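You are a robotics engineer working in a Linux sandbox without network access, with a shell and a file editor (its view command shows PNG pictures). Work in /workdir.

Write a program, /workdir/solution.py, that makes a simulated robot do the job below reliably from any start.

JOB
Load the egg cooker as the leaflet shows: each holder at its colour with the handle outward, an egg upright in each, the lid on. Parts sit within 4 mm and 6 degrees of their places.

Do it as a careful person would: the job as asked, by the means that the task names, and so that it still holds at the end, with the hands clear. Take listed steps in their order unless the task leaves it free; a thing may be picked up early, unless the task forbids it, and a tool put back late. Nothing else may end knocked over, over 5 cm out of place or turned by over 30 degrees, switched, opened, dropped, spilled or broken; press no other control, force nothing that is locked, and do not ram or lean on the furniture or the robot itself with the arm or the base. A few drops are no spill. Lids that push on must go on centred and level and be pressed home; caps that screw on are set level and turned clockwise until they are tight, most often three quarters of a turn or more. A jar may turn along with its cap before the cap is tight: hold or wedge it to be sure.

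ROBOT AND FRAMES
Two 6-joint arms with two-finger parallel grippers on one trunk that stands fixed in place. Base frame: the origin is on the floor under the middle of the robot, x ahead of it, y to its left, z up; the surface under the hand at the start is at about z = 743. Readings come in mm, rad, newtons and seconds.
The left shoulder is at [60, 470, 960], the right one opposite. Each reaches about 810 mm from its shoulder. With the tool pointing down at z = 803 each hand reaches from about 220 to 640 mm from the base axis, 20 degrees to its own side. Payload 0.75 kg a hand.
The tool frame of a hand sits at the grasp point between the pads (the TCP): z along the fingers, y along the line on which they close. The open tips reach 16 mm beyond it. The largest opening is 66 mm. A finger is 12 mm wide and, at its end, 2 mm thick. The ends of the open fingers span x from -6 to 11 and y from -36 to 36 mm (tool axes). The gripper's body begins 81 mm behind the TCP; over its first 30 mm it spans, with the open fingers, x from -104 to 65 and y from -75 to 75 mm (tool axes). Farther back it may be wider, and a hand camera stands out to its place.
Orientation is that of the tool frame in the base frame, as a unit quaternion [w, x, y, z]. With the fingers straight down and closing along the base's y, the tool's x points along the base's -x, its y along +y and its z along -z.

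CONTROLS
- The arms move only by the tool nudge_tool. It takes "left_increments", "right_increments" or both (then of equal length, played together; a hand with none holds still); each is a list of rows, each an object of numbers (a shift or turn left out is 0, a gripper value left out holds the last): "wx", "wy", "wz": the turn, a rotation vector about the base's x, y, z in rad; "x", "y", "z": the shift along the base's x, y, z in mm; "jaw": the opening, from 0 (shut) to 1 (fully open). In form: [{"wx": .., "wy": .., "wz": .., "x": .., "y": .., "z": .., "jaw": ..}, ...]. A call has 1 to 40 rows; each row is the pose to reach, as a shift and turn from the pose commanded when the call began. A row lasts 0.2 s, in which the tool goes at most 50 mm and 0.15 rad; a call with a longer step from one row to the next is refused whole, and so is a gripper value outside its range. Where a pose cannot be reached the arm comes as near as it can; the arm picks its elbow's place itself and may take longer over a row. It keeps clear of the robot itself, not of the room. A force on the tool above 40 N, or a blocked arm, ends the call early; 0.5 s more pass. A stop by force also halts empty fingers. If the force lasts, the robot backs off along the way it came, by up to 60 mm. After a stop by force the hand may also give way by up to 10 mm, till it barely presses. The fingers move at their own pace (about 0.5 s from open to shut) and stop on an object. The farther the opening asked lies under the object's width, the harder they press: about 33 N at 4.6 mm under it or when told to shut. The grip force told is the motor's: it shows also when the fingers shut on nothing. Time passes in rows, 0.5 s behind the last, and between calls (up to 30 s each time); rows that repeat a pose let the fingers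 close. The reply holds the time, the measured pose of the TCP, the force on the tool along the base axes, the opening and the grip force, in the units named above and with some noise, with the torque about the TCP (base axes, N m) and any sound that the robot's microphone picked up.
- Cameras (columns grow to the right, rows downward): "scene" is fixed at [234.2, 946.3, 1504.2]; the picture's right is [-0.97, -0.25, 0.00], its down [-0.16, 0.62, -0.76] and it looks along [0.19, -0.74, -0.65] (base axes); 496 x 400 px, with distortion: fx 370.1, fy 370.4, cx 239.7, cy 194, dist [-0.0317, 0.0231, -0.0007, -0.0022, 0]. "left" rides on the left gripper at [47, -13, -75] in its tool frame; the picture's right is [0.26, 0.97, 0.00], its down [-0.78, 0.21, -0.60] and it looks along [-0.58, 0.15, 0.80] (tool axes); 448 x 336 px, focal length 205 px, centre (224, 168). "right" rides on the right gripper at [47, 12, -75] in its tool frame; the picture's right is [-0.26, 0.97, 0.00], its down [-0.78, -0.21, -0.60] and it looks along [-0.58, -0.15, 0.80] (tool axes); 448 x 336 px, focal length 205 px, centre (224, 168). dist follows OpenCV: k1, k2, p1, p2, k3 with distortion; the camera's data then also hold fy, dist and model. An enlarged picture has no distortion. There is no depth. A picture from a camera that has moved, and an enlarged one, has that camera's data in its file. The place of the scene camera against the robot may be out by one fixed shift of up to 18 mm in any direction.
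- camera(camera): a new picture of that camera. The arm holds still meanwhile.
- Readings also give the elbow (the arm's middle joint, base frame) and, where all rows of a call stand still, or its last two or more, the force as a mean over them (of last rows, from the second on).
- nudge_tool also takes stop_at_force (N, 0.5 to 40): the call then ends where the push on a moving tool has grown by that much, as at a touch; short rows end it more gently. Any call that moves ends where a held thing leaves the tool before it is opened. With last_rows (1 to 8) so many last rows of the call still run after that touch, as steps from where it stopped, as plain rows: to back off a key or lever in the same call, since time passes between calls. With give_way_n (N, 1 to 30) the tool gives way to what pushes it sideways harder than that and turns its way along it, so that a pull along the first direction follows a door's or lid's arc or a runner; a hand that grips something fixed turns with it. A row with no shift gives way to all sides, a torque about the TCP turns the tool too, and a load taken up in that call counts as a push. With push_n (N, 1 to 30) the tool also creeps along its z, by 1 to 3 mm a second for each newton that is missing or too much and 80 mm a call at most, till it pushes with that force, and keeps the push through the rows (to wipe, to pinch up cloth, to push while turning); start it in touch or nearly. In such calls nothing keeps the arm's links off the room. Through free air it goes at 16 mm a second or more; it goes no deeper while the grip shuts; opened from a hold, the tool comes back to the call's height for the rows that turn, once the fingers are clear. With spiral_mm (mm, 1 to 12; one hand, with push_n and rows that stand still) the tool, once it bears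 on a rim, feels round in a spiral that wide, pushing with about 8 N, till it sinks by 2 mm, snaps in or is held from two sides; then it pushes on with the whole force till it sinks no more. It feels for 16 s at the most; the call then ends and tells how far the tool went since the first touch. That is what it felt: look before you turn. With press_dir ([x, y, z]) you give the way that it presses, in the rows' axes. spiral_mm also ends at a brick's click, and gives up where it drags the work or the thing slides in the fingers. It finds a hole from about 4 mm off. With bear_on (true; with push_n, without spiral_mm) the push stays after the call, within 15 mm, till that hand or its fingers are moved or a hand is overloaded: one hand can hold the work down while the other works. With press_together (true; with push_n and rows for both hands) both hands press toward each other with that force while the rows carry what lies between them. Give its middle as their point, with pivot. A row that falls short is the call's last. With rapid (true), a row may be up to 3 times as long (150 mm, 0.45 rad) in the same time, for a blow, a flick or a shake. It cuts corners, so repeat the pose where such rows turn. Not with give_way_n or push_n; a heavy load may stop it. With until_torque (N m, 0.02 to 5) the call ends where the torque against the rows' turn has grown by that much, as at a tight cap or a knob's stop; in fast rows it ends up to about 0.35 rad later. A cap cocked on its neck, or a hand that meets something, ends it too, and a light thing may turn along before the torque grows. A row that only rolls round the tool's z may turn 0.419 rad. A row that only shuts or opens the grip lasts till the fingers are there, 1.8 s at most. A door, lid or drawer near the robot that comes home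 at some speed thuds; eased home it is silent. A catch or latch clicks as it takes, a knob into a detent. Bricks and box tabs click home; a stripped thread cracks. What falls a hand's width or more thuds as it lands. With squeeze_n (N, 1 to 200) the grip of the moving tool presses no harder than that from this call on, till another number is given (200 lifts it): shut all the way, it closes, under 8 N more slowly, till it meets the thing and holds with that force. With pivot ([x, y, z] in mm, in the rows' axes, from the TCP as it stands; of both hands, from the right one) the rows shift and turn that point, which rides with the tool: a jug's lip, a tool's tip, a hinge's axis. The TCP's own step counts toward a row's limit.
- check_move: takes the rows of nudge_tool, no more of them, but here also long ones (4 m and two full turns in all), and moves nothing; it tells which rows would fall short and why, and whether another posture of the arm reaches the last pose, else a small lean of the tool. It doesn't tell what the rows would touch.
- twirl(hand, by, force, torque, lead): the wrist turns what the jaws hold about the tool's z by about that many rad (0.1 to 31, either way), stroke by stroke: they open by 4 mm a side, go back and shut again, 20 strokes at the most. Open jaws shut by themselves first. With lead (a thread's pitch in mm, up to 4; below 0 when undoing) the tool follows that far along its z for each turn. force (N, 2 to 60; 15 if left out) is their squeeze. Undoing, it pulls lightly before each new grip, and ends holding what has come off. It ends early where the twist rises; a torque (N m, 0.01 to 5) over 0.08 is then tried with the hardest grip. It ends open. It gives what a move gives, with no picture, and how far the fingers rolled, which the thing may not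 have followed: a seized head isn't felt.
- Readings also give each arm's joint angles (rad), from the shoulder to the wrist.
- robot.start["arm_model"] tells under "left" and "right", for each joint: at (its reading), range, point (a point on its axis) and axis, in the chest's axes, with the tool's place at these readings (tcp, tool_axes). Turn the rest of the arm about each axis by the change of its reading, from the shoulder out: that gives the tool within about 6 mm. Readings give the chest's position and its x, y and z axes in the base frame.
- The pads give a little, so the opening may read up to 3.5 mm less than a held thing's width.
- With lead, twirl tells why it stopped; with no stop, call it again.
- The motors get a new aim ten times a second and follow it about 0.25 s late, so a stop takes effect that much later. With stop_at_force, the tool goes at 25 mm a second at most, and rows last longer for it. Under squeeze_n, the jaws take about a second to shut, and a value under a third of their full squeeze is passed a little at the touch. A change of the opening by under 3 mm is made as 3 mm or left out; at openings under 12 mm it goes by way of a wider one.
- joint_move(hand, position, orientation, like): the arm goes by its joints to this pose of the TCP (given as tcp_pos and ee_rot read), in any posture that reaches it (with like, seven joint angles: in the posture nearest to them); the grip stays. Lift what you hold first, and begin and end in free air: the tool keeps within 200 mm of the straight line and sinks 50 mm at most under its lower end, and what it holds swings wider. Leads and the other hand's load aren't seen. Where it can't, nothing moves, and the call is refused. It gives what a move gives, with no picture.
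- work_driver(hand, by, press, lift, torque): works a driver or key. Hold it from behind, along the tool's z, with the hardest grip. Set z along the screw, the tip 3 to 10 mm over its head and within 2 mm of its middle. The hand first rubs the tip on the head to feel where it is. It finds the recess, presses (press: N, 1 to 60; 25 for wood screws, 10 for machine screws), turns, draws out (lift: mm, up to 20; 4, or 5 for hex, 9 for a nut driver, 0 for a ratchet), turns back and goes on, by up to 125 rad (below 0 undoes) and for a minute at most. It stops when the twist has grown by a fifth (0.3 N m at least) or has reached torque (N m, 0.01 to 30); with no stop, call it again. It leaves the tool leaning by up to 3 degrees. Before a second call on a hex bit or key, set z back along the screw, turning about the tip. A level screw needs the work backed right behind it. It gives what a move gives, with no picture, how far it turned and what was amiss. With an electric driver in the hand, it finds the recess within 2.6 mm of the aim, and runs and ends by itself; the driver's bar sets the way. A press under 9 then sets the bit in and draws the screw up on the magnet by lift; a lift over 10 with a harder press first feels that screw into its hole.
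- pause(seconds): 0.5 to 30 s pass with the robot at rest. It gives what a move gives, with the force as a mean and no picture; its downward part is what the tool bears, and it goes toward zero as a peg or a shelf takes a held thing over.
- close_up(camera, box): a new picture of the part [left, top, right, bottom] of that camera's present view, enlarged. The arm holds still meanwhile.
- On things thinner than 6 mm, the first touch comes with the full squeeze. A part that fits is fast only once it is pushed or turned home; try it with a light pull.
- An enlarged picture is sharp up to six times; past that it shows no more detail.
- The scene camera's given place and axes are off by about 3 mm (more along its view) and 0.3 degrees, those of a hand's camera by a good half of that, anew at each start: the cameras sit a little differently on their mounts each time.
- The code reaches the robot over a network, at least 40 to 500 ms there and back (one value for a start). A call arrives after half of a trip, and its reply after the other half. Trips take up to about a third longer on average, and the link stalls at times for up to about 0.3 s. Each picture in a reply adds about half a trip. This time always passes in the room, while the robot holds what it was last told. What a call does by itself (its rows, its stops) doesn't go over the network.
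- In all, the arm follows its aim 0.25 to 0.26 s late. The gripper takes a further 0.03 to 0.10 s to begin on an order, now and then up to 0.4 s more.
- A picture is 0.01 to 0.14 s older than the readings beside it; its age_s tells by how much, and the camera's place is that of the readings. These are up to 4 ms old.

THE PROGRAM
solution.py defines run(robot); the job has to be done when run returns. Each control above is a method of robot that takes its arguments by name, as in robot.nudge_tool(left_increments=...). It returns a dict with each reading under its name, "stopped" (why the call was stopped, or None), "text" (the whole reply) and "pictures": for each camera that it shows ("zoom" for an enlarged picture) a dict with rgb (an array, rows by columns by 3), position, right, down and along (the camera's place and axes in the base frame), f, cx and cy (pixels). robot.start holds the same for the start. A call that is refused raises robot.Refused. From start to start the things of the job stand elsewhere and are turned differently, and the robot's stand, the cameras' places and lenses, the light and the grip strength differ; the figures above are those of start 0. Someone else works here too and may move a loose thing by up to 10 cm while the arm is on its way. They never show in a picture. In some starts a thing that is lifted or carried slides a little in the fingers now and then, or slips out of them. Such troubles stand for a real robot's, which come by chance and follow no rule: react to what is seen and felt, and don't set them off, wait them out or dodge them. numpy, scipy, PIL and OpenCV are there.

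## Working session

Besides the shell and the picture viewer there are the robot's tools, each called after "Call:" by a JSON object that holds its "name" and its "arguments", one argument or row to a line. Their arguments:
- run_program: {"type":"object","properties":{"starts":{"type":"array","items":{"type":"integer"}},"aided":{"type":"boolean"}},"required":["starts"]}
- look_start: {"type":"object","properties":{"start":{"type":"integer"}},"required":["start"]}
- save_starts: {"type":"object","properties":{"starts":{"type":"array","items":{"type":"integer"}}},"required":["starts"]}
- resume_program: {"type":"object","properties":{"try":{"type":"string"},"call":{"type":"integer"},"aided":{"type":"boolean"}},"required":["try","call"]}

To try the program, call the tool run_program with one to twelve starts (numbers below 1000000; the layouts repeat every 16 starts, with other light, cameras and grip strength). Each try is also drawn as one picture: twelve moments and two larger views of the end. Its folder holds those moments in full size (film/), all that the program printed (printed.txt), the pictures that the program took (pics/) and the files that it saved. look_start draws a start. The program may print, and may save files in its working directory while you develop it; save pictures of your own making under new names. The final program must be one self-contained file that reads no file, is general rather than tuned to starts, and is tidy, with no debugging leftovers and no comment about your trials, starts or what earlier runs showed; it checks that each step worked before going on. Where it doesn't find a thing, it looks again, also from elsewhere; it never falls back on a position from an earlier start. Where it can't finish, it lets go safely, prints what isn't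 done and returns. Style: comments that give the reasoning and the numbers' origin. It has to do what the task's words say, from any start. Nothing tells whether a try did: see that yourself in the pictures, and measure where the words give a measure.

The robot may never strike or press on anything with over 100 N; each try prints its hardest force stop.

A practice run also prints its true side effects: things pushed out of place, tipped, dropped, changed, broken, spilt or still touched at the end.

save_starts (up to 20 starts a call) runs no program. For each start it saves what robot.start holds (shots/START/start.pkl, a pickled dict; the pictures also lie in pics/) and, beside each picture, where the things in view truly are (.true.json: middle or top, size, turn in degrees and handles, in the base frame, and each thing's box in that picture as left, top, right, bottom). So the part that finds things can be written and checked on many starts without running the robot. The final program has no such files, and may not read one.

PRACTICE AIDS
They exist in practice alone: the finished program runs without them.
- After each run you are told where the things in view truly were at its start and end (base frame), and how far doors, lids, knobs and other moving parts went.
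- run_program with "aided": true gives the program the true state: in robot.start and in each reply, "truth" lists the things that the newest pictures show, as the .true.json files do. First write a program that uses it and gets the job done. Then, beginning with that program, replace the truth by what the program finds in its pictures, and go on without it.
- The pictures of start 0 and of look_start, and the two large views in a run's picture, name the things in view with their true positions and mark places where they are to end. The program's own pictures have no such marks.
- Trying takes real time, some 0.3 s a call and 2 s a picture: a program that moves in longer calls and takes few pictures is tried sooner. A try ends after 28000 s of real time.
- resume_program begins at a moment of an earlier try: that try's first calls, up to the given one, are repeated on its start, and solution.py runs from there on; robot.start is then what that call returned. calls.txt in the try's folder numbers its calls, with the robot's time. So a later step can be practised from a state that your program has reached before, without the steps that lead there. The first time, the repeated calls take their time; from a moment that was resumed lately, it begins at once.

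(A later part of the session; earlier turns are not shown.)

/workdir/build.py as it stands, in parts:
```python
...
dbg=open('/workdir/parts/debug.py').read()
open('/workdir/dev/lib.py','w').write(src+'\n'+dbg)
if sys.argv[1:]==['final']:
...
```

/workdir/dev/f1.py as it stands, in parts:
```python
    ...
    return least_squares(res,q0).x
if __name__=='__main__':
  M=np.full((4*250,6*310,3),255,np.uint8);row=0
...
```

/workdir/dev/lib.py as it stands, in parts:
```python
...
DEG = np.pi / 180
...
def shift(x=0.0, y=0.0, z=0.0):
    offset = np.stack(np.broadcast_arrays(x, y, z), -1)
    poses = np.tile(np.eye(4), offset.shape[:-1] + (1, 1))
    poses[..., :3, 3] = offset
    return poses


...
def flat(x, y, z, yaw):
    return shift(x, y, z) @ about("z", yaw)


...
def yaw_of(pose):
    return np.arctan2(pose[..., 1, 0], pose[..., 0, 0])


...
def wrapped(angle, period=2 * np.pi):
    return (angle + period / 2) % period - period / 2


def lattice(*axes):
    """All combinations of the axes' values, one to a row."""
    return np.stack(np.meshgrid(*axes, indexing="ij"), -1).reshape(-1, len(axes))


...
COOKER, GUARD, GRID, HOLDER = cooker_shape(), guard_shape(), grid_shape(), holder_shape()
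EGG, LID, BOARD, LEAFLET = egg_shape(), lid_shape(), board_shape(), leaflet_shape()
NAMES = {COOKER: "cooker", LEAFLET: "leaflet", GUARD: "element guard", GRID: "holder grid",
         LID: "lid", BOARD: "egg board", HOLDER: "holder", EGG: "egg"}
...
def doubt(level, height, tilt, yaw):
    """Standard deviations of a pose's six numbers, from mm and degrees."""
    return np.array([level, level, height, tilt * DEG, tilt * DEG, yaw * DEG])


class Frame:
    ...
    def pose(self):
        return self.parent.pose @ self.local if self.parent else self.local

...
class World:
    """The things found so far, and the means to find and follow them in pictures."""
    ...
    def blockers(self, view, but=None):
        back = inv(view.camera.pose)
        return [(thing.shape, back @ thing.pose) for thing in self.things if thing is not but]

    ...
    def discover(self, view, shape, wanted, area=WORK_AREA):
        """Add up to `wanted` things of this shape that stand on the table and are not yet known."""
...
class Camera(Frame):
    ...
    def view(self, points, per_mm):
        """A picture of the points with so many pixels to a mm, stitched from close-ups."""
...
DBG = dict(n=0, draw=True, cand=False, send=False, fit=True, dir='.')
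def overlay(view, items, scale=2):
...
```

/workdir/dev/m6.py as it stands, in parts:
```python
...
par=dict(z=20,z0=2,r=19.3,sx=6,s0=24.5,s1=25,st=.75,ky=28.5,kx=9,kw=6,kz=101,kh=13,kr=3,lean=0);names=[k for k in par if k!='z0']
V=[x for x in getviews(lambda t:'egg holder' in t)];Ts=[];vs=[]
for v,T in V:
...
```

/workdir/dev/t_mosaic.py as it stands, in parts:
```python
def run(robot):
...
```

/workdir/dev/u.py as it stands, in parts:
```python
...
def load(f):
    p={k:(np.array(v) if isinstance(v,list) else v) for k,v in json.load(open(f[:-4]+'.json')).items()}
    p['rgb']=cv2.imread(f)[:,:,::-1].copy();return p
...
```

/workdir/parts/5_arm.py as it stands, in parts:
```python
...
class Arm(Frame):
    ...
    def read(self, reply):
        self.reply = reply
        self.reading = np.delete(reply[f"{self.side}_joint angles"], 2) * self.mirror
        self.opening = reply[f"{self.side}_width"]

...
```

View /workdir/v/a.png

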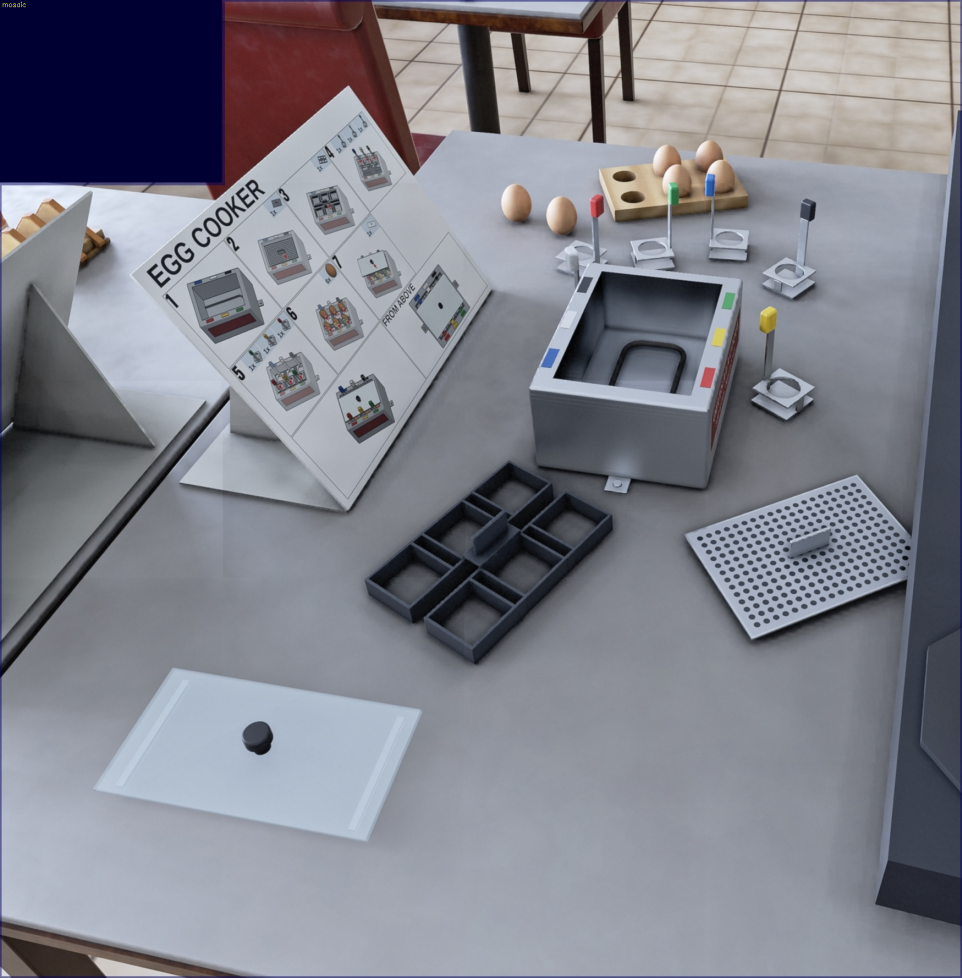

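```bash
cd /workdir && export OMP_NUM_THREADS=1 && cat > dev/off1.py <<'EOF'
import sys; sys.path.insert(0,'/workdir/dev')
from lib import *
import lib
class Fake:
    def __init__(s,d): s.start=d['start']; s.t=list(d['tiles'])
    def close_up(s,**k): return s.t.pop(0)[1]
def truth_pose(t):
    p=flat(t['centre'][0],t['centre'][1],t['foot_top_z'][0],t['yaw']*DEG)
    return p@shift(y=-5) if 'holder' in t['name'] and 'grid' not in t['name'] else p
def setup(f):
    d=pickle.load(open(f,'rb'));robot=Fake(d);world=World()
    scene=Camera(robot,"scene",world.belief,None,doubt(10,10,0.3,0.3))
    v=scene.view(lattice((190,950),(-720,860),(735,900)),1.0)
    return robot,world,scene,v
def report(robot,world):
    used=set()
    for t in robot.start['truth']:
        P=truth_pose(t);nm=t['name'].replace(' egg holder',' holder').replace('brown ','').replace('cooker ','')
        c=[x for x in world.things if str(x)==nm and norm(x.pose[:3,3]-P[:3,3])<40]
        if not c: print('  MISSING',nm,P[:3,3]);continue
        used.add(c[0]);print('  ',nm,c[0].pose[:3,3]-P[:3,3],round(wrapped(yaw_of(c[0].pose)-yaw_of(P),c[0].shape.period or 1e-3)/DEG,1),end=';')
    print()
    for x in world.things:
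        if x not in used: print('  other',x,x.pose[:3,3],round(yaw_of(x.pose)/DEG))
if __name__=='__main__':
    DBG.update(draw=False,cand='-c' in sys.argv,fit='-f' in sys.argv)
    for f in [a for a in sys.argv[1:] if a[0]!='-']:
        robot,world,scene,v=setup(f+'/mosaic.pkl')
        for shape,n in ((COOKER,1),(LEAFLET,1),(GUARD,1),(GRID,1),(LID,1),(BOARD,1),(EGG,6),(HOLDER,6)):
            t=time.process_time();a=world.discover(v,shape,n);print(NAMES[shape],len(a),round(time.process_time()-t,1),'s')
        report(robot,world)
        back=inv(scene.pose)
        cv2.imwrite('/workdir/v/a.png',cv2.resize(overlay(v,[(x.shape,back@x.pose,world.blockers(v,x)) for x in world.things],1),None,fx=.6,fy=.6,interpolation=cv2.INTER_AREA))
EOF
python3 dev/off1.py runs/009_start0 -c -f
```

```text
      cand cooker [484.7  86.5 751.3] yaw -87 q=0.93 hits=391/126
   fit#1 scene cooker: q=0.93 hits=392 step=[-9.6 -2.2  8.3] [-0.1  0.2  0. ] s=1
cooker 1 13.3 s
      cand leaflet [738.5 112.3 746.4] yaw -88 q=0.84 hits=141/50
   fit#2 scene leaflet: q=0.83 hits=139 step=[ 0.9  0.5 -0.9] [ 0.1 -0.2 -0. ] s=2
leaflet 1 5.0 s
      cand element guard [270.8 266.8 745.4] yaw 40 q=0.89 hits=322/108
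   fit#3 scene element guard: q=0.89 hits=322 step=[-0.8 -1.1 -1.5] [ 0.1 -0.1  0. ] s=2
element guard 1 4.1 s
      cand holder grid [562.  348.7 743.9] yaw 70 q=0.63 hits=276/132
   fit#4 scene holder grid: q=0.63 hits=276 step=[-1.5 -1.  -1.5] [ 0.9 -0.2 -0.3] s=23
holder grid 1 6.3 s
      cand lid [667.  586.1 745.3] yaw 4 q=0.92 hits=183/59
   fit#5 scene lid: q=0.91 hits=180 step=[ 0.7 -0.7 -1.3] [ 0.3 -0.2 -0.1] s=5
lid 1 4.9 s
      cand egg board [ 580.9 -410.8  743.4] yaw 117 q=0.77 hits=154/60
   fit#6 scene egg board: q=0.76 hits=151 step=[-4.5  1.1 -2.5] [-0.3 -0.1 -0. ] s=5
egg board 1 3.3 s
      cand egg [ 699.5 -250.   751.6] yaw 1 q=0.98 hits=63/19
   fit#7 scene egg: q=0.97 hits=62 step=[-1.2  3.1  2. ] [-0.  0.  1.] s=0
      cand egg [ 774.3 -268.4  751. ] yaw -0 q=0.94 hits=60/19
   fit#8 scene egg: q=0.94 hits=60 step=[-1.1  2.4  1.5] [-0.  -0.  -2.1] s=0
      cand egg [ 701.6 -255.5  748.9] yaw -0 q=0.94 hits=16/19
      cand egg [ 772.6 -264.4  753.3] yaw -2 q=0.94 hits=60/19
      cand egg [ 776.7 -273.7  748. ] yaw -1 q=0.00 hits=0/19
      cand egg [ 567.3 -388.3  749.6] yaw -4 q=1.00 hits=39/19
   fit#9 scene egg: q=0.98 hits=42 step=[ 0.  -0.  -0.3] [-0.  -0.  -0.1] s=0
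      cand egg [ 508.  -416.4  750.7] yaw -4 q=0.90 hits=37/19
   fit#10 scene egg: q=0.93 hits=40 step=[-0.1  0.9 -0.2] [-0. -0. -3.] s=0
      cand egg [ 566.7 -385.4  750.9] yaw 4 q=0.00 hits=0/19
      cand egg [ 508.6 -419.5  748.8] yaw -4 q=0.00 hits=0/19
      cand egg [ 509.3 -422.1  747.3] yaw -4 q=0.00 hits=0/19
      cand egg [ 507.2 -411.5  752.8] yaw -3 q=0.00 hits=0/19
      cand egg [ 597.8 -446.8  749.8] yaw 5 q=0.97 hits=35/19
   fit#11 scene egg: q=0.97 hits=37 step=[-0.3  1.1 -0.1] [-0.   0.  -2.8] s=0
      cand egg [ 568.2 -391.4  747.7] yaw 5 q=0.00 hits=0/19
      cand egg [ 599.5 -452.9  746.4] yaw 6 q=0.00 hits=0/19
      cand egg [ 538.6 -476.   750.5] yaw -4 q=0.81 hits=30/19
   fit#12 scene egg: q=0.87 hits=33 step=[-0.7  2.3  0.4] [-0.   0.   5.2] s=0
egg 6 1.6 s
      cand holder [335.1  35.9 746.2] yaw -118 q=0.94 hits=127/40
   fit#13 scene yellow holder: q=0.94 hits=127 step=[ 1.8  1.2 -1.8] [ 0.  -0.1  0. ] s=1
      cand holder [334.9  36.5 746.6] yaw -118 q=0.00 hits=0/40
      cand holder [ 368.5 -206.7  745.7] yaw 152 q=0.92 hits=125/41
   fit#14 scene black holder: q=0.92 hits=125 step=[-2.2  3.1 -2.5] [0.  0.  0.1] s=1
      cand holder [ 462.2 -267.3  746.9] yaw -82 q=0.88 hits=115/39
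   fit#15 scene blue holder: q=0.90 hits=117 step=[ 1.7  0.2 -1.1] [-0.1 -0.   0.1] s=0
      cand holder [ 558.8 -216.2  746.3] yaw 117 q=0.87 hits=112/40
   fit#16 scene green holder: q=0.81 hits=104 step=[-4.7  1.4 -2.9] [ 0.   0.  -0.3] s=1
      cand holder [ 648.  -179.9  746.6] yaw 75 q=0.80 hits=98/39
   fit#17 scene red holder: q=0.79 hits=96 step=[-2.  -1.2 -1.5] [-0.1  0.  -0.1] s=1
      cand holder [ 461.4 -263.2  749.3] yaw -172 q=0.62 hits=84/43
      cand holder [334.6  40.3 749.6] yaw 151 q=0.65 hits=85/40
      cand holder [ 368.  -203.5  747.7] yaw -117 q=0.00 hits=0/41
      cand holder [ 461.3 -263.2  749.4] yaw 97 q=0.62 hits=80/41
      cand holder [334.5  40.6 749.9] yaw 61 q=0.65 hits=82/39
      cand holder [ 557.2 -211.7  749.2] yaw -152 q=0.61 hits=78/41
      cand holder [ 366.9 -202.   747.4] yaw -27 q=0.30 hits=24/38
      cand holder [ 557.1 -208.6  750.9] yaw -63 q=0.58 hits=75/41
      cand holder [ 368.2 -203.1  748.3] yaw 64 q=0.30 hits=17/40
      cand holder [334.7  39.2 748.7] yaw -29 q=0.64 hits=79/38
      cand holder [ 557.  -211.7  746.7] yaw 29 q=0.50 hits=33/39
      cand holder [ 538.3 -335.4  748.5] yaw 105 q=0.40 hits=40/39
      cand holder [ 539.6 -338.8  746.7] yaw -74 q=0.36 hits=33/41
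      cand holder [ 524.1 -339.3  747.9] yaw 139 q=0.33 hits=40/41
      cand holder [ 719.8 -605.   748.7] yaw 108 q=0.38 hits=49/39
      cand holder [ 671.5 -229.2  749.1] yaw 100 q=0.41 hits=38/41
      cand holder [ 481.7 -369.6  744.4] yaw -77 q=0.36 hits=35/41
      cand holder [ 481.2 -360.2  748.6] yaw -82 q=0.37 hits=42/39
      cand holder [ 467.  -256.8  748.9] yaw -133 q=0.32 hits=35/41
      cand holder [ 568.8 -258.8  749. ] yaw 139 q=0.28 hits=30/41
      cand holder [ 938.2 -540.9  746.9] yaw -64 q=0.35 hits=46/40
      cand holder [ 717.4 -676.1  748.3] yaw -137 q=0.38 hits=53/41
      cand holder [ 479.9 -360.   745.8] yaw -166 q=0.30 hits=35/43
      cand holder [ 580.8 -310.4  747.4] yaw 138 q=0.30 hits=37/41
      cand holder [ 570.3 -260.2  748.6] yaw 113 q=0.33 hits=31/39
      cand holder [ 571.1 -265.6  746.7] yaw 108 q=0.20 hits=17/39
      cand holder [ 597.9 -300.7  748.2] yaw 81 q=0.37 hits=49/40
      cand holder [ 524.8 -337.5  748.7] yaw -179 q=0.34 hits=42/41
      cand holder [ 454.6 -222.4  746.2] yaw -88 q=0.40 hits=44/40
      cand holder [ 904.2 -657.4  747.7] yaw -134 q=0.35 hits=48/41
      cand holder [ 753.  -714.8  748.6] yaw 107 q=0.34 hits=45/40
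      cand holder [ 488.2 -355.1  747.4] yaw -94 q=0.32 hits=39/40
      cand holder [ 925.2 -515.9  746.1] yaw 116 q=0.32 hits=44/39
      cand holder [ 541.3 -319.3  746.3] yaw -127 q=0.29 hits=34/41
      cand holder [ 520.6 -346.7  749.4] yaw -32 q=0.33 hits=37/39
      cand holder [ 582.5 -305.1  748.6] yaw 98 q=0.27 hits=30/41
      cand holder [ 468.9 -218.7  749. ] yaw -29 q=0.36 hits=44/38
      cand holder [326.2  37.5 747.3] yaw -80 q=0.28 hits=23/41
      cand holder [ 705.7 -667.6  746.6] yaw -116 q=0.34 hits=46/41
      cand holder [ 514.5 -302.2  746.5] yaw 85 q=0.26 hits=28/41
      cand holder [ 569.1 -255.1  749.1] yaw -170 q=0.25 hits=29/43
      cand holder [ 517.4 -338.9  748.2] yaw 48 q=0.28 hits=30/37
      cand holder [ 470.7 -367.8  748.2] yaw 130 q=0.27 hits=36/41
      cand holder [ 702.3 -669.4  748.1] yaw -31 q=0.26 hits=34/39
      cand holder [ 885.  -622.9  747.6] yaw 3 q=0.27 hits=36/40
      cand holder [ 581.5 -304.3  749.2] yaw -170 q=0.24 hits=29/43
      cand holder [ 924.8 -511.5  746.5] yaw -65 q=0.28 hits=37/39
      cand holder [ 480.2 -360.7  747.1] yaw 104 q=0.21 hits=23/39
      cand holder [ 462.3 -359.9  747.1] yaw 155 q=0.24 hits=32/41
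      cand holder [341.5  42.  749.7] yaw -48 q=0.28 hits=35/39
holder 5 9.0 s
   element guard [-0.  -5.7  4.7] 0.7;   holder grid [-2.5 -2.   4.7] 0.5;   red holder [ 1.3 -3.6  4.8] -0.0;   egg [ 3.7 -4.2  4.8] 0.0;   yellow holder [ 1.1 -5.4  4.8] 0.7;   egg [ 3.8 -3.6  4.8] -0.0;   green holder [ 1.4 -4.4  4.8] -0.0;   egg [ 3.3 -4.9  4.8] 0.0;   blue holder [ 3.1 -4.1  4.8] 1.1;   egg [ 3.4 -3.8  4.8] 0.0;  MISSING white holder [586.2 -56.2 743. ]
   egg [ 2.6 -2.4  4.8] -0.0;   black holder [ 1.8 -4.8  4.8] 0.3;   egg [ 1.7 -2.8  4.8] 0.0;   lid [-1.7 -5.3  4.7] 0.2;
  other cooker [486.8  82.  748. ] -87
  other leaflet [738.6 112.3 748. ] -89
  other egg board [ 579.4 -406.1  747.7] 117
```

Call:
{"name": "run_program", "arguments": {
  "starts": [1,2,3,4,5,6,7,8,9,10,11,12],
  "aided": true
}}

```text
start 1: the program ran to its end; ended at 18 s after 24 calls; force stops 0; side effects: none; picture: runs/010_start1/film.png
truly, at the start (base frame, mm): element guard middle [301.0, 368.0, 748.0], turned 134.0 degrees; holder grid middle [568.0, 422.0, 757.0], turned 104.0 degrees; red egg holder middle [676.0, -178.0, 788.0], turned 98.0 degrees; brown egg middle [593.0, -279.0, 765.0], turned -79.0 degrees; yellow egg holder middle [412.0, -63.0, 788.0], turned 84.0 degrees; brown egg middle [605.0, -344.0, 765.0], turned -79.0 degrees; green egg holder middle [527.0, -121.0, 788.0], turned 105.0 degrees; brown egg middle [657.0, -266.0, 765.0], turned -79.0 degrees; blue egg holder middle [461.0, -259.0, 788.0], turned -79.0 degrees; brown egg middle [599.0, -434.0, 759.0], turned -138.0 degrees; white egg holder middle [600.0, -62.0, 788.0], turned -101.0 degrees; brown egg middle [722.0, -253.0, 765.0], turned -79.0 degrees; black egg holder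 middle [327.0, -150.0, 788.0], turned 52.0 degrees; brown egg middle [735.0, -318.0, 765.0], turned -79.0 degrees; cooker lid middle [314.0, 619.0, 747.0], turned -9.0 degrees
truly, at the end (base frame, mm): element guard middle [301.0, 368.0, 748.0], turned 134.0 degrees; holder grid middle [568.0, 422.0, 757.0], turned 104.0 degrees; red egg holder middle [676.0, -178.0, 788.0], turned 98.0 degrees; brown egg middle [593.0, -279.0, 765.0], turned -79.0 degrees; yellow egg holder middle [412.0, -63.0, 788.0], turned 84.0 degrees; brown egg middle [605.0, -344.0, 765.0], turned -79.0 degrees; green egg holder middle [527.0, -121.0, 788.0], turned 105.0 degrees; brown egg middle [657.0, -266.0, 765.0], turned -79.0 degrees; blue egg holder middle [461.0, -259.0, 788.0], turned -79.0 degrees; brown egg middle [599.0, -434.0, 759.0], turned -138.0 degrees; white egg holder middle [600.0, -62.0, 788.0], turned -101.0 degrees; brown egg middle [722.0, -253.0, 765.0], turned -79.0 degrees; black egg holder middle [327.0, -150.0, 788.0], turned 52.0 degrees; brown egg middle [735.0, -318.0, 765.0], turned -79.0 degrees; cooker lid middle [314.0, 619.0, 747.0], turned -9.0 degrees
tiles 18 (1811, 1766, 3) 0.8187104299999999

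start 2: the program ran to its end; ended at 17 s after 31 calls; force stops 0; side effects: none; picture: runs/010_start2/film.png
truly, at the start (base frame, mm): element guard middle [362.0, 441.0, 761.0], turned 1.0 degrees; holder grid middle [782.0, 425.0, 770.0], turned -94.0 degrees; red egg holder middle [611.0, -190.0, 801.0], turned 75.0 degrees; brown egg middle [520.0, -278.0, 778.0], turned -94.0 degrees; yellow egg holder middle [397.0, 9.0, 801.0], turned 114.0 degrees; brown egg middle [515.0, -343.0, 778.0], turned -94.0 degrees; green egg holder middle [621.0, -104.0, 801.0], turned 97.0 degrees; brown egg middle [586.0, -282.0, 778.0], turned -94.0 degrees; blue egg holder middle [426.0, -223.0, 801.0], turned -109.0 degrees; brown egg middle [581.0, -348.0, 778.0], turned -94.0 degrees; white egg holder middle [494.0, -35.0, 801.0], turned -95.0 degrees; brown egg middle [773.0, -265.0, 772.0], turned -6.0 degrees; black egg holder middle [474.0, -136.0, 801.0], turned -48.0 degrees; brown egg middle [778.0, -331.0, 772.0], turned 101.0 degrees; cooker lid middle [741.0, 623.0, 760.0], turned 7.0 degrees
truly, at the end (base frame, mm): element guard middle [362.0, 441.0, 761.0], turned 1.0 degrees; holder grid middle [782.0, 425.0, 770.0], turned -94.0 degrees; red egg holder middle [611.0, -190.0, 801.0], turned 75.0 degrees; brown egg middle [520.0, -278.0, 778.0], turned -94.0 degrees; yellow egg holder middle [397.0, 9.0, 801.0], turned 114.0 degrees; brown egg middle [515.0, -343.0, 778.0], turned -94.0 degrees; green egg holder middle [621.0, -104.0, 801.0], turned 97.0 degrees; brown egg middle [586.0, -282.0, 778.0], turned -94.0 degrees; blue egg holder middle [426.0, -223.0, 801.0], turned -109.0 degrees; brown egg middle [581.0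, -348.0, 778.0], turned -94.0 degrees; white egg holder middle [494.0, -35.0, 801.0], turned -95.0 degrees; brown egg middle [773.0, -265.0, 772.0], turned -6.0 degrees; black egg holder middle [474.0, -136.0, 801.0], turned -48.0 degrees; brown egg middle [778.0, -331.0, 772.0], turned 101.0 degrees; cooker lid middle [741.0, 623.0, 760.0], turned 7.0 degrees
tiles 25 (1874, 1912, 3) 0.990175992

start 3: the program ran to its end; ended at 27 s after 25 calls; force stops 0; side effects: none; picture: runs/010_start3/film.png
truly, at the start (base frame, mm): element guard middle [311.0, 236.0, 755.0], turned -110.0 degrees; holder grid middle [552.0, 350.0, 764.0], turned -111.0 degrees; red egg holder middle [637.0, -292.0, 795.0], turned 96.0 degrees; brown egg middle [582.0, -388.0, 773.0], turned -79.0 degrees; yellow egg holder middle [371.0, -92.0, 795.0], turned -179.0 degrees; brown egg middle [412.0, -437.0, 767.0], turned -95.0 degrees; green egg holder middle [621.0, -183.0, 795.0], turned 77.0 degrees; brown egg middle [647.0, -375.0, 773.0], turned -79.0 degrees; blue egg holder middle [352.0, -182.0, 795.0], turned 152.0 degrees; brown egg middle [660.0, -439.0, 773.0], turned -79.0 degrees; white egg holder middle [626.0, -94.0, 795.0], turned -170.0 degrees; brown egg middle [712.0, -362.0, 773.0], turned -79.0 degrees; black egg holder middle [479.0, -151.0, 795.0], turned -163.0 degrees; brown egg middle [725.0, -426.0, 773.0], turned -79.0 degrees; cooker lid middle [593.0, 563.0, 754.0], turned 13.0 degrees
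truly, at the end (base frame, mm): element guard middle [311.0, 236.0, 755.0], turned -110.0 degrees; holder grid middle [552.0, 350.0, 764.0], turned -111.0 degrees; red egg holder middle [637.0, -292.0, 795.0], turned 96.0 degrees; brown egg middle [582.0, -388.0, 773.0], turned -79.0 degrees; yellow egg holder middle [371.0, -92.0, 795.0], turned -179.0 degrees; brown egg middle [412.0, -437.0, 767.0], turned -95.0 degrees; green egg holder middle [621.0, -183.0, 795.0], turned 77.0 degrees; brown egg middle [647.0, -375.0, 773.0], turned -79.0 degrees; blue egg holder middle [352.0, -182.0, 795.0], turned 152.0 degrees; brown egg middle [660.0, -439.0, 773.0], turned -79.0 degrees; white egg holder middle [626.0, -94.0, 795.0], turned -170.0 degrees; brown egg middle [712.0, -362.0, 773.0], turned -79.0 degrees; black egg holder middle [479.0, -151.0, 795.0], turned -163.0 degrees; brown egg middle [725.0, -426.0, 773.0], turned -79.0 degrees; cooker lid middle [593.0, 563.0, 754.0], turned 13.0 degrees
tiles 19 (1565, 1514, 3) 0.666949243

start 4: the program ran to its end; ended at 25 s after 25 calls; force stops 0; side effects: none; picture: runs/010_start4/film.png
truly, at the start (base frame, mm): element guard middle [458.0, 383.0, 760.0], turned 16.0 degrees; holder grid middle [691.0, 413.0, 769.0], turned -70.0 degrees; red egg holder middle [629.0, -208.0, 800.0], turned 98.0 degrees; brown egg middle [534.0, -316.0, 777.0], turned -82.0 degrees; yellow egg holder middle [391.0, -81.0, 800.0], turned 145.0 degrees; brown egg middle [643.0, -453.0, 771.0], turned 69.0 degrees; green egg holder middle [521.0, -107.0, 800.0], turned -54.0 degrees; brown egg middle [599.0, -306.0, 777.0], turned -82.0 degrees; blue egg holder middle [506.0, -233.0, 800.0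], turned 120.0 degrees; brown egg middle [609.0, -372.0, 777.0], turned -82.0 degrees; white egg holder middle [626.0, -65.0, 800.0], turned -84.0 degrees; brown egg middle [665.0, -297.0, 777.0], turned -82.0 degrees; black egg holder middle [389.0, -190.0, 800.0], turned 78.0 degrees; brown egg middle [783.0, -377.0, 771.0], turned -17.0 degrees; cooker lid middle [454.0, 615.0, 759.0], turned 30.0 degrees; egg board middle [604.0, -339.0, 753.0], turned -82.0 degrees
truly, at the end (base frame, mm): element guard middle [458.0, 383.0, 760.0], turned 16.0 degrees; holder grid middle [691.0, 413.0, 769.0], turned -70.0 degrees; red egg holder middle [629.0, -208.0, 800.0], turned 98.0 degrees; brown egg middle [534.0, -316.0, 777.0], turned -82.0 degrees; yellow egg holder middle [391.0, -81.0, 800.0], turned 145.0 degrees; brown egg middle [643.0, -453.0, 771.0], turned 69.0 degrees; green egg holder middle [521.0, -107.0, 800.0], turned -54.0 degrees; brown egg middle [599.0, -306.0, 777.0], turned -82.0 degrees; blue egg holder middle [506.0, -233.0, 800.0], turned 120.0 degrees; brown egg middle [609.0, -372.0, 777.0], turned -82.0 degrees; white egg holder middle [626.0, -65.0, 800.0], turned -84.0 degrees; brown egg middle [665.0, -297.0, 777.0], turned -82.0 degrees; black egg holder middle [389.0, -190.0, 800.0], turned 78.0 degrees; brown egg middle [783.0, -377.0, 771.0], turned -17.0 degrees; cooker lid middle [454.0, 615.0, 759.0], turned 30.0 degrees
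tiles 18 (1752, 1821, 3) 0.6896642820000001

start 5: the program ran to its end; ended at 20 s after 31 calls; force stops 0; side effects: none; picture: runs/010_start5/film.png
truly, at the start (base frame, mm): element guard middle [394.0, 415.0, 761.0], turned 84.0 degrees; holder grid middle [784.0, 405.0, 770.0], turned 21.0 degrees; red egg holder middle [563.0, -200.0, 801.0], turned 80.0 degrees; brown egg middle [369.0, -207.0, 772.0], turned -80.0 degrees; yellow egg holder middle [385.0, -75.0, 801.0], turned 104.0 degrees; brown egg middle [444.0, -275.0, 772.0], turned 35.0 degrees; green egg holder middle [616.0, -109.0, 801.0], turned -19.0 degrees; brown egg middle [627.0, -308.0, 778.0], turned -75.0 degrees; blue egg holder middle [459.0, -187.0, 801.0], turned 5.0 degrees; brown egg middle [644.0, -372.0, 778.0], turned -75.0 degrees; white egg holder middle [616.0, -24.0, 801.0], turned 88.0 degrees; brown egg middle [690.0, -291.0, 778.0], turned -75.0 degrees; black egg holder middle [350.0, 42.0, 801.0], turned -58.0 degrees; brown egg middle [708.0, -354.0, 778.0], turned -75.0 degrees; cooker lid middle [676.0, 653.0, 760.0], turned -5.0 degrees
truly, at the end (base frame, mm): element guard middle [394.0, 415.0, 761.0], turned 84.0 degrees; holder grid middle [784.0, 405.0, 770.0], turned 21.0 degrees; red egg holder middle [563.0, -200.0, 801.0], turned 80.0 degrees; brown egg middle [369.0, -207.0, 772.0], turned -80.0 degrees; yellow egg holder middle [385.0, -75.0, 801.0], turned 104.0 degrees; brown egg middle [444.0, -275.0, 772.0], turned 35.0 degrees; green egg holder middle [616.0, -109.0, 801.0], turned -19.0 degrees; brown egg middle [627.0, -308.0, 778.0], turned -75.0 degrees; blue egg holder middle [459.0, -187.0, 801.0],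 turned 5.0 degrees; brown egg middle [644.0, -372.0, 778.0], turned -75.0 degrees; white egg holder middle [616.0, -24.0, 801.0], turned 88.0 degrees; brown egg middle [690.0, -291.0, 778.0], turned -75.0 degrees; black egg holder middle [350.0, 42.0, 801.0], turned -58.0 degrees; brown egg middle [708.0, -354.0, 778.0], turned -75.0 degrees; cooker lid middle [676.0, 653.0, 760.0], turned -5.0 degrees
tiles 25 (1868, 1840, 3) 1.047252503

start 6: the program ran to its end; ended at 17 s after 29 calls; force stops 0; side effects: none; picture: runs/010_start6/film.png
truly, at the start (base frame, mm): element guard middle [458.0, 400.0, 748.0], turned -114.0 degrees; holder grid middle [747.0, 425.0, 757.0], turned -158.0 degrees; red egg holder middle [595.0, -194.0, 788.0], turned 101.0 degrees; brown egg middle [547.0, -299.0, 766.0], turned -84.0 degrees; yellow egg holder middle [364.0, 39.0, 788.0], turned -138.0 degrees; brown egg middle [470.0, -420.0, 760.0], turned 153.0 degrees; green egg holder middle [585.0, -119.0, 788.0], turned 94.0 degrees; brown egg middle [613.0, -291.0, 766.0], turned -84.0 degrees; blue egg holder middle [450.0, -252.0, 788.0], turned -92.0 degrees; brown egg middle [631.0, -436.0, 760.0], turned 13.0 degrees; white egg holder middle [617.0, -37.0, 788.0], turned 124.0 degrees; brown egg middle [678.0, -284.0, 766.0], turned -84.0 degrees; black egg holder middle [399.0, -98.0, 788.0], turned -96.0 degrees; brown egg middle [774.0, -363.0, 760.0], turned -60.0 degrees; cooker lid middle [408.0, 620.0, 747.0], turned 0.0 degrees
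truly, at the end (base frame, mm): element guard middle [458.0, 400.0, 748.0], turned -114.0 degrees; holder grid middle [747.0, 425.0, 757.0], turned -158.0 degrees; red egg holder middle [595.0, -194.0, 788.0], turned 101.0 degrees; brown egg middle [547.0, -299.0, 766.0], turned -84.0 degrees; yellow egg holder middle [364.0, 39.0, 788.0], turned -138.0 degrees; brown egg middle [470.0, -420.0, 760.0], turned 153.0 degrees; green egg holder middle [585.0, -119.0, 788.0], turned 94.0 degrees; brown egg middle [613.0, -291.0, 766.0], turned -84.0 degrees; blue egg holder middle [450.0, -252.0, 788.0], turned -92.0 degrees; brown egg middle [631.0, -436.0, 760.0], turned 13.0 degrees; white egg holder middle [617.0, -37.0, 788.0], turned 124.0 degrees; brown egg middle [678.0, -284.0, 766.0], turned -84.0 degrees; black egg holder middle [399.0, -98.0, 788.0], turned -96.0 degrees; brown egg middle [774.0, -363.0, 760.0], turned -60.0 degrees; cooker lid middle [408.0, 620.0, 747.0], turned 0.0 degrees
tiles 23 (1635, 1853, 3) 0.926136957

start 7: the program ran to its end; ended at 21 s after 34 calls; force stops 0; side effects: none; picture: runs/010_start7/film.png
truly, at the start (base frame, mm): element guard middle [427.0, 406.0, 763.0], turned 128.0 degrees; holder grid middle [809.0, 417.0, 772.0], turned -91.0 degrees; red egg holder middle [658.0, -187.0, 803.0], turned 68.0 degrees; brown egg middle [569.0, -268.0, 781.0], turned -93.0 degrees; yellow egg holder middle [459.0, -51.0, 803.0], turned 20.0 degrees; brown egg middle [522.0, -435.0, 775.0], turned 171.0 degrees; green egg holder middle [566.0, -24.0, 803.0], turned 85.0 degrees; brown egg middle [635.0, -271.0, 781.0], turned -93.0 degrees; blue egg holder middle [400.0, -134.0, 803.0],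 turned 173.0 degrees; brown egg middle [591.0, -424.0, 775.0], turned -124.0 degrees; white egg holder middle [749.0, 3.0, 803.0], turned -74.0 degrees; brown egg middle [701.0, -275.0, 781.0], turned -93.0 degrees; black egg holder middle [547.0, -119.0, 803.0], turned -117.0 degrees; brown egg middle [779.0, -264.0, 775.0], turned 15.0 degrees; cooker lid middle [571.0, 667.0, 762.0], turned 51.0 degrees
truly, at the end (base frame, mm): element guard middle [427.0, 406.0, 763.0], turned 128.0 degrees; holder grid middle [809.0, 417.0, 772.0], turned -91.0 degrees; red egg holder middle [658.0, -187.0, 803.0], turned 68.0 degrees; brown egg middle [569.0, -268.0, 781.0], turned -93.0 degrees; yellow egg holder middle [459.0, -51.0, 803.0], turned 20.0 degrees; brown egg middle [522.0, -435.0, 775.0], turned 171.0 degrees; green egg holder middle [566.0, -24.0, 803.0], turned 85.0 degrees; brown egg middle [635.0, -271.0, 781.0], turned -93.0 degrees; blue egg holder middle [400.0, -134.0, 803.0], turned 173.0 degrees; brown egg middle [591.0, -424.0, 775.0], turned -124.0 degrees; white egg holder middle [749.0, 3.0, 803.0], turned -74.0 degrees; brown egg middle [701.0, -275.0, 781.0], turned -93.0 degrees; black egg holder middle [547.0, -119.0, 803.0], turned -117.0 degrees; brown egg middle [779.0, -264.0, 775.0], turned 15.0 degrees; cooker lid middle [571.0, 667.0, 762.0], turned 51.0 degrees
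tiles 27 (1994, 1902, 3) 1.206415773

start 8: the program ran to its end; ended at 23 s after 26 calls; force stops 0; side effects: none; picture: runs/010_start8/film.png
truly, at the start (base frame, mm): element guard middle [408.0, 433.0, 754.0], turned 0.0 degrees; holder grid middle [718.0, 465.0, 763.0], turned -81.0 degrees; red egg holder middle [581.0, -133.0, 794.0], turned 87.0 degrees; brown egg middle [426.0, -305.0, 765.0], turned -30.0 degrees; yellow egg holder middle [365.0, 98.0, 794.0], turned -80.0 degrees; brown egg middle [515.0, -285.0, 771.0], turned -92.0 degrees; green egg holder middle [463.0, 5.0, 794.0], turned 61.0 degrees; brown egg middle [584.0, -222.0, 771.0], turned -92.0 degrees; blue egg holder middle [327.0, -136.0, 794.0], turned 71.0 degrees; brown egg middle [469.0, -403.0, 765.0], turned 1.0 degrees; white egg holder middle [571.0, 0.0, 794.0], turned -59.0 degrees; brown egg middle [649.0, -224.0, 771.0], turned -92.0 degrees; black egg holder middle [417.0, -100.0, 794.0], turned -96.0 degrees; brown egg middle [647.0, -290.0, 771.0], turned -92.0 degrees; cooker lid middle [517.0, 665.0, 753.0], turned -6.0 degrees; egg board middle [582.0, -255.0, 747.0], turned -92.0 degrees
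truly, at the end (base frame, mm): element guard middle [408.0, 433.0, 754.0], turned 0.0 degrees; holder grid middle [718.0, 465.0, 763.0], turned -81.0 degrees; red egg holder middle [581.0, -133.0, 794.0], turned 87.0 degrees; brown egg middle [426.0, -305.0, 765.0], turned -30.0 degrees; yellow egg holder middle [365.0, 98.0, 794.0], turned -80.0 degrees; brown egg middle [515.0, -285.0, 771.0], turned -92.0 degrees; green egg holder middle [463.0, 5.0, 794.0], turned 61.0 degrees; brown egg middle [584.0, -222.0, 771.0], turned -92.0 degrees; blue egg holder middle [327.0, -136.0, 794.0], turned 71.0 degrees; brown egg middle [469.0, -403.0, 765.0], turned 1.0 degrees; white egg holder middle [571.0, 0.0, 794.0], turned -59.0 degrees; brown egg middle [649.0, -224.0, 771.0], turned -92.0 degrees; black egg holder middle [417.0, -100.0, 794.0], turned -96.0 degrees; brown egg middle [647.0, -290.0, 771.0], turned -92.0 degrees; cooker lid middle [517.0, 665.0, 753.0], turned -6.0 degrees
tiles 19 (1795, 1618, 3) 0.684532903

start 9: the program ran to its end; ended at 22 s after 25 calls; force stops 0; side effects: none; picture: runs/010_start9/film.png
truly, at the start (base frame, mm): element guard middle [308.0, 450.0, 752.0], turned -97.0 degrees; holder grid middle [521.0, 484.0, 761.0], turned 110.0 degrees; red egg holder middle [670.0, 38.0, 792.0], turned -57.0 degrees; brown egg middle [520.0, -238.0, 770.0], turned -68.0 degrees; yellow egg holder middle [326.0, 115.0, 792.0], turned 30.0 degrees; brown egg middle [545.0, -299.0, 770.0], turned -68.0 degrees; green egg holder middle [530.0, -35.0, 792.0], turned 128.0 degrees; brown egg middle [581.0, -213.0, 770.0], turned -68.0 degrees; blue egg holder middle [538.0, -113.0, 792.0], turned -84.0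 degrees; brown egg middle [606.0, -274.0, 770.0], turned -68.0 degrees; white egg holder middle [581.0, 59.0, 792.0], turned -77.0 degrees; brown egg middle [730.0, -152.0, 764.0], turned 106.0 degrees; black egg holder middle [315.0, -14.0, 792.0], turned -149.0 degrees; brown egg middle [667.0, -249.0, 770.0], turned -68.0 degrees; cooker lid middle [443.0, 723.0, 751.0], turned 99.0 degrees
truly, at the end (base frame, mm): element guard middle [308.0, 450.0, 752.0], turned -97.0 degrees; holder grid middle [521.0, 484.0, 761.0], turned 110.0 degrees; red egg holder middle [670.0, 38.0, 792.0], turned -57.0 degrees; brown egg middle [520.0, -238.0, 770.0], turned -68.0 degrees; yellow egg holder middle [326.0, 115.0, 792.0], turned 30.0 degrees; brown egg middle [545.0, -299.0, 770.0], turned -68.0 degrees; green egg holder middle [530.0, -35.0, 792.0], turned 128.0 degrees; brown egg middle [581.0, -213.0, 770.0], turned -68.0 degrees; blue egg holder middle [538.0, -113.0, 792.0], turned -84.0 degrees; brown egg middle [606.0, -274.0, 770.0], turned -68.0 degrees; white egg holder middle [581.0, 59.0, 792.0], turned -77.0 degrees; brown egg middle [730.0, -152.0, 764.0], turned 106.0 degrees; black egg holder middle [315.0, -14.0, 792.0], turned -149.0 degrees; brown egg middle [667.0, -249.0, 770.0], turned -68.0 degrees; cooker lid middle [443.0, 723.0, 751.0], turned 99.0 degrees
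tiles 19 (1761, 1587, 3) 0.800266177

start 10: the program ran to its end; ended at 30 s after 25 calls; force stops 0; side effects: none; picture: runs/010_start10/film.png
truly, at the start (base frame, mm): element guard middle [505.0, 334.0, 753.0], turned 4.0 degrees; holder grid middle [749.0, 289.0, 762.0], turned 77.0 degrees; red egg holder middle [581.0, -246.0, 793.0], turned 91.0 degrees; brown egg middle [383.0, -343.0, 764.0], turned 83.0 degrees; yellow egg holder middle [408.0, -34.0, 793.0], turned -146.0 degrees; brown egg middle [337.0, -400.0, 764.0], turned -87.0 degrees; green egg holder middle [626.0, -166.0, 793.0], turned 89.0 degrees; brown egg middle [590.0, -349.0, 770.0], turned -102.0 degrees; blue egg holder middle [310.0, -189.0, 793.0], turned -106.0 degrees; brown egg middle [577.0, -414.0, 770.0], turned -102.0 degrees; white egg holder middle [600.0, -76.0, 793.0], turned -89.0 degrees; brown egg middle [655.0, -363.0, 770.0], turned -102.0 degrees; black egg holder middle [420.0, -143.0, 793.0], turned -114.0 degrees; brown egg middle [641.0, -427.0, 770.0], turned -102.0 degrees; cooker lid middle [711.0, 528.0, 752.0], turned 138.0 degrees; egg board middle [583.0, -381.0, 746.0], turned -102.0 degrees
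truly, at the end (base frame, mm): element guard middle [505.0, 334.0, 753.0], turned 4.0 degrees; holder grid middle [749.0, 289.0, 762.0], turned 77.0 degrees; red egg holder middle [581.0, -246.0, 793.0], turned 91.0 degrees; brown egg middle [383.0, -343.0, 764.0], turned 83.0 degrees; yellow egg holder middle [408.0, -34.0, 793.0], turned -146.0 degrees; brown egg middle [337.0, -400.0, 764.0], turned -87.0 degrees; green egg holder middle [626.0, -166.0, 793.0], turned 89.0 degrees; brown egg middle [590.0, -349.0, 770.0], turned -102.0 degrees; blue egg holder middle [310.0, -189.0, 793.0], turned -106.0 degrees; brown egg middle [577.0, -414.0, 770.0], turned -102.0 degrees; white egg holder middle [600.0, -76.0, 793.0], turned -89.0 degrees; brown egg middle [655.0, -363.0, 770.0], turned -102.0 degrees; black egg holder middle [420.0, -143.0, 793.0], turned -114.0 degrees; brown egg middle [641.0, -427.0, 770.0], turned -102.0 degrees; cooker lid middle [711.0, 528.0, 752.0], turned 138.0 degrees
tiles 18 (1799, 1739, 3) 0.783516135

start 11: the program ran to its end; ended at 17 s after 27 calls; force stops 0; side effects: none; picture: runs/010_start11/film.png
truly, at the start (base frame, mm): element guard middle [405.0, 359.0, 763.0], turned -120.0 degrees; holder grid middle [729.0, 399.0, 772.0], turned -170.0 degrees; red egg holder middle [588.0, -230.0, 803.0], turned 99.0 degrees; brown egg middle [590.0, -338.0, 780.0], turned -90.0 degrees; yellow egg holder middle [349.0, 77.0, 803.0], turned -68.0 degrees; brown egg middle [496.0, -311.0, 774.0], turned -62.0 degrees; green egg holder middle [631.0, -122.0, 803.0], turned 94.0 degrees; brown egg middle [656.0, -338.0, 780.0], turned -90.0 degrees; blue egg holder middle [374.0, -197.0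, 803.0], turned 170.0 degrees; brown egg middle [656.0, -404.0, 780.0], turned -90.0 degrees; white egg holder middle [624.0, -45.0, 803.0], turned -90.0 degrees; brown egg middle [722.0, -338.0, 780.0], turned -90.0 degrees; black egg holder middle [457.0, -111.0, 803.0], turned -69.0 degrees; brown egg middle [722.0, -404.0, 780.0], turned -90.0 degrees; cooker lid middle [608.0, 601.0, 762.0], turned -169.0 degrees
truly, at the end (base frame, mm): element guard middle [405.0, 359.0, 763.0], turned -120.0 degrees; holder grid middle [729.0, 399.0, 772.0], turned -170.0 degrees; red egg holder middle [588.0, -230.0, 803.0], turned 99.0 degrees; brown egg middle [590.0, -338.0, 780.0], turned -90.0 degrees; yellow egg holder middle [349.0, 77.0, 803.0], turned -68.0 degrees; brown egg middle [496.0, -311.0, 774.0], turned -62.0 degrees; green egg holder middle [631.0, -122.0, 803.0], turned 94.0 degrees; brown egg middle [656.0, -338.0, 780.0], turned -90.0 degrees; blue egg holder middle [374.0, -197.0, 803.0], turned 170.0 degrees; brown egg middle [656.0, -404.0, 780.0], turned -90.0 degrees; white egg holder middle [624.0, -45.0, 803.0], turned -90.0 degrees; brown egg middle [722.0, -338.0, 780.0], turned -90.0 degrees; black egg holder middle [457.0, -111.0, 803.0], turned -69.0 degrees; brown egg middle [722.0, -404.0, 780.0], turned -90.0 degrees; cooker lid middle [608.0, 601.0, 762.0], turned -169.0 degrees
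tiles 21 (1661, 2136, 3) 0.9106230319999999

start 12: the program ran to its end; ended at 24 s after 29 calls; force stops 0; side effects: none; picture: runs/010_start12/film.png
truly, at the start (base frame, mm): element guard middle [525.0, 432.0, 762.0], turned 159.0 degrees; holder grid middle [745.0, 417.0, 771.0], turned -90.0 degrees; red egg holder middle [589.0, -203.0, 802.0], turned 73.0 degrees; brown egg middle [514.0, -304.0, 780.0], turned -116.0 degrees; yellow egg holder middle [315.0, 135.0, 802.0], turned 2.0 degrees; brown egg middle [485.0, -364.0, 780.0], turned -116.0 degrees; green egg holder middle [531.0, -104.0, 802.0], turned 74.0 degrees; brown egg middle [573.0, -333.0, 780.0], turned -116.0 degrees; blue egg holder middle [509.0, -176.0, 802.0], turned -94.0 degrees; brown egg middle [544.0, -392.0, 780.0], turned -116.0 degrees; white egg holder middle [556.0, -28.0, 802.0], turned -91.0 degrees; brown egg middle [753.0, -293.0, 774.0], turned -44.0 degrees; black egg holder middle [302.0, -30.0, 802.0], turned -29.0 degrees; brown egg middle [604.0, -421.0, 780.0], turned -116.0 degrees; cooker lid middle [551.0, 649.0, 761.0], turned -177.0 degrees
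truly, at the end (base frame, mm): element guard middle [525.0, 432.0, 762.0], turned 159.0 degrees; holder grid middle [745.0, 417.0, 771.0], turned -90.0 degrees; red egg holder middle [589.0, -203.0, 802.0], turned 73.0 degrees; brown egg middle [514.0, -304.0, 780.0], turned -116.0 degrees; yellow egg holder middle [315.0, 135.0, 802.0], turned 2.0 degrees; brown egg middle [485.0, -364.0, 780.0], turned -116.0 degrees; green egg holder middle [531.0, -104.0, 802.0], turned 74.0 degrees; brown egg middle [573.0, -333.0, 780.0], turned -116.0 degrees; blue egg holder middle [509.0, -176.0, 802.0], turned -94.0 degrees; brown egg middle [544.0, -392.0, 780.0], turned -116.0 degrees; white egg holder middle [556.0, -28.0, 802.0], turned -91.0 degrees; brown egg middle [753.0, -293.0, 774.0], turned -44.0 degrees; black egg holder middle [302.0, -30.0, 802.0], turned -29.0 degrees; brown egg middle [604.0, -421.0, 780.0], turned -116.0 degrees; cooker lid middle [551.0, 649.0, 761.0], turned -177.0 degrees
tiles 22 (1600, 1953, 3) 0.864080484
```

```bash
cd /workdir && export OMP_NUM_THREADS=1 && cp -r runs/009_start0 runs/010_start0 && python3 -c "
import cProfile,pstats,sys
sys.argv=['x','runs/010_start1']
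cProfile.run(open('dev/off1.py').read(),'/tmp/prof')
pstats.Stats('/tmp/prof').sort_stats('tottime').print_stats(14)" | cut -c1-200
```

```text
cooker 1 13.7 s
leaflet 1 5.8 s
element guard 1 4.2 s
holder grid 0 7.2 s
lid 1 4.8 s
egg board 1 3.2 s
egg 6 1.7 s
holder 6 10.1 s
   element guard [ 1.   0.5 10.6] -0.6;  MISSING holder grid [568. 422. 731.]
   red holder [ 0.3  2.  10.6] -0.0;   egg [ 0.6  3.8 10.6] 0.0;   yellow holder [ 0.5  2.2 10.6] -0.0;   egg [ 1.2  3.9 10.6] 0.0;   green holder [ 0.2  1.9 10.6] -0.1;   egg [ 1.3  3.2 10.6] -0.0;  
  other cooker [485.6 128.8 741.7] -77
  other leaflet [795.1 376.2 741.6] 103
  other egg board [ 663.4 -296.6  741.6] 101
Sun Jan  3 22:19:10 2027    /tmp/prof

         14888525 function calls (14869079 primitive calls) in 51.540 seconds

   Ordered by: internal time
   List reduced from 2356 to 14 due to restriction <14>

   ncalls  tottime  percall  cumtime  percall filename:lineno(function)
   122513   12.206    0.000   12.206    0.000 /workdir/dev/lib.py:372(pixels)
      216    8.541    0.040   42.327    0.196 /workdir/dev/lib.py:654(candidates)
   440853    7.006    0.000    7.006    0.000 {method 'reduce' of 'numpy.ufunc' objects}
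    32945    5.036    0.000    5.036    0.000 {remap}
    26537    3.288    0.000    9.863    0.000 /workdir/dev/lib.py:183(hides)
   134077    2.152    0.000    2.323    0.000 /workdir/dev/lib.py:61(moved)
    28055    1.288    0.000   20.677    0.001 /workdir/dev/lib.py:426(agreement)
     8946    0.460    0.000    3.748    0.000 /workdir/dev/lib.py:138(silhouette)
   505158    0.412    0.000    0.412    0.000 {built-in method numpy.asarray}
   117181    0.291    0.000    0.889    0.000 /workdir/dev/lib.py:66(unit)
```

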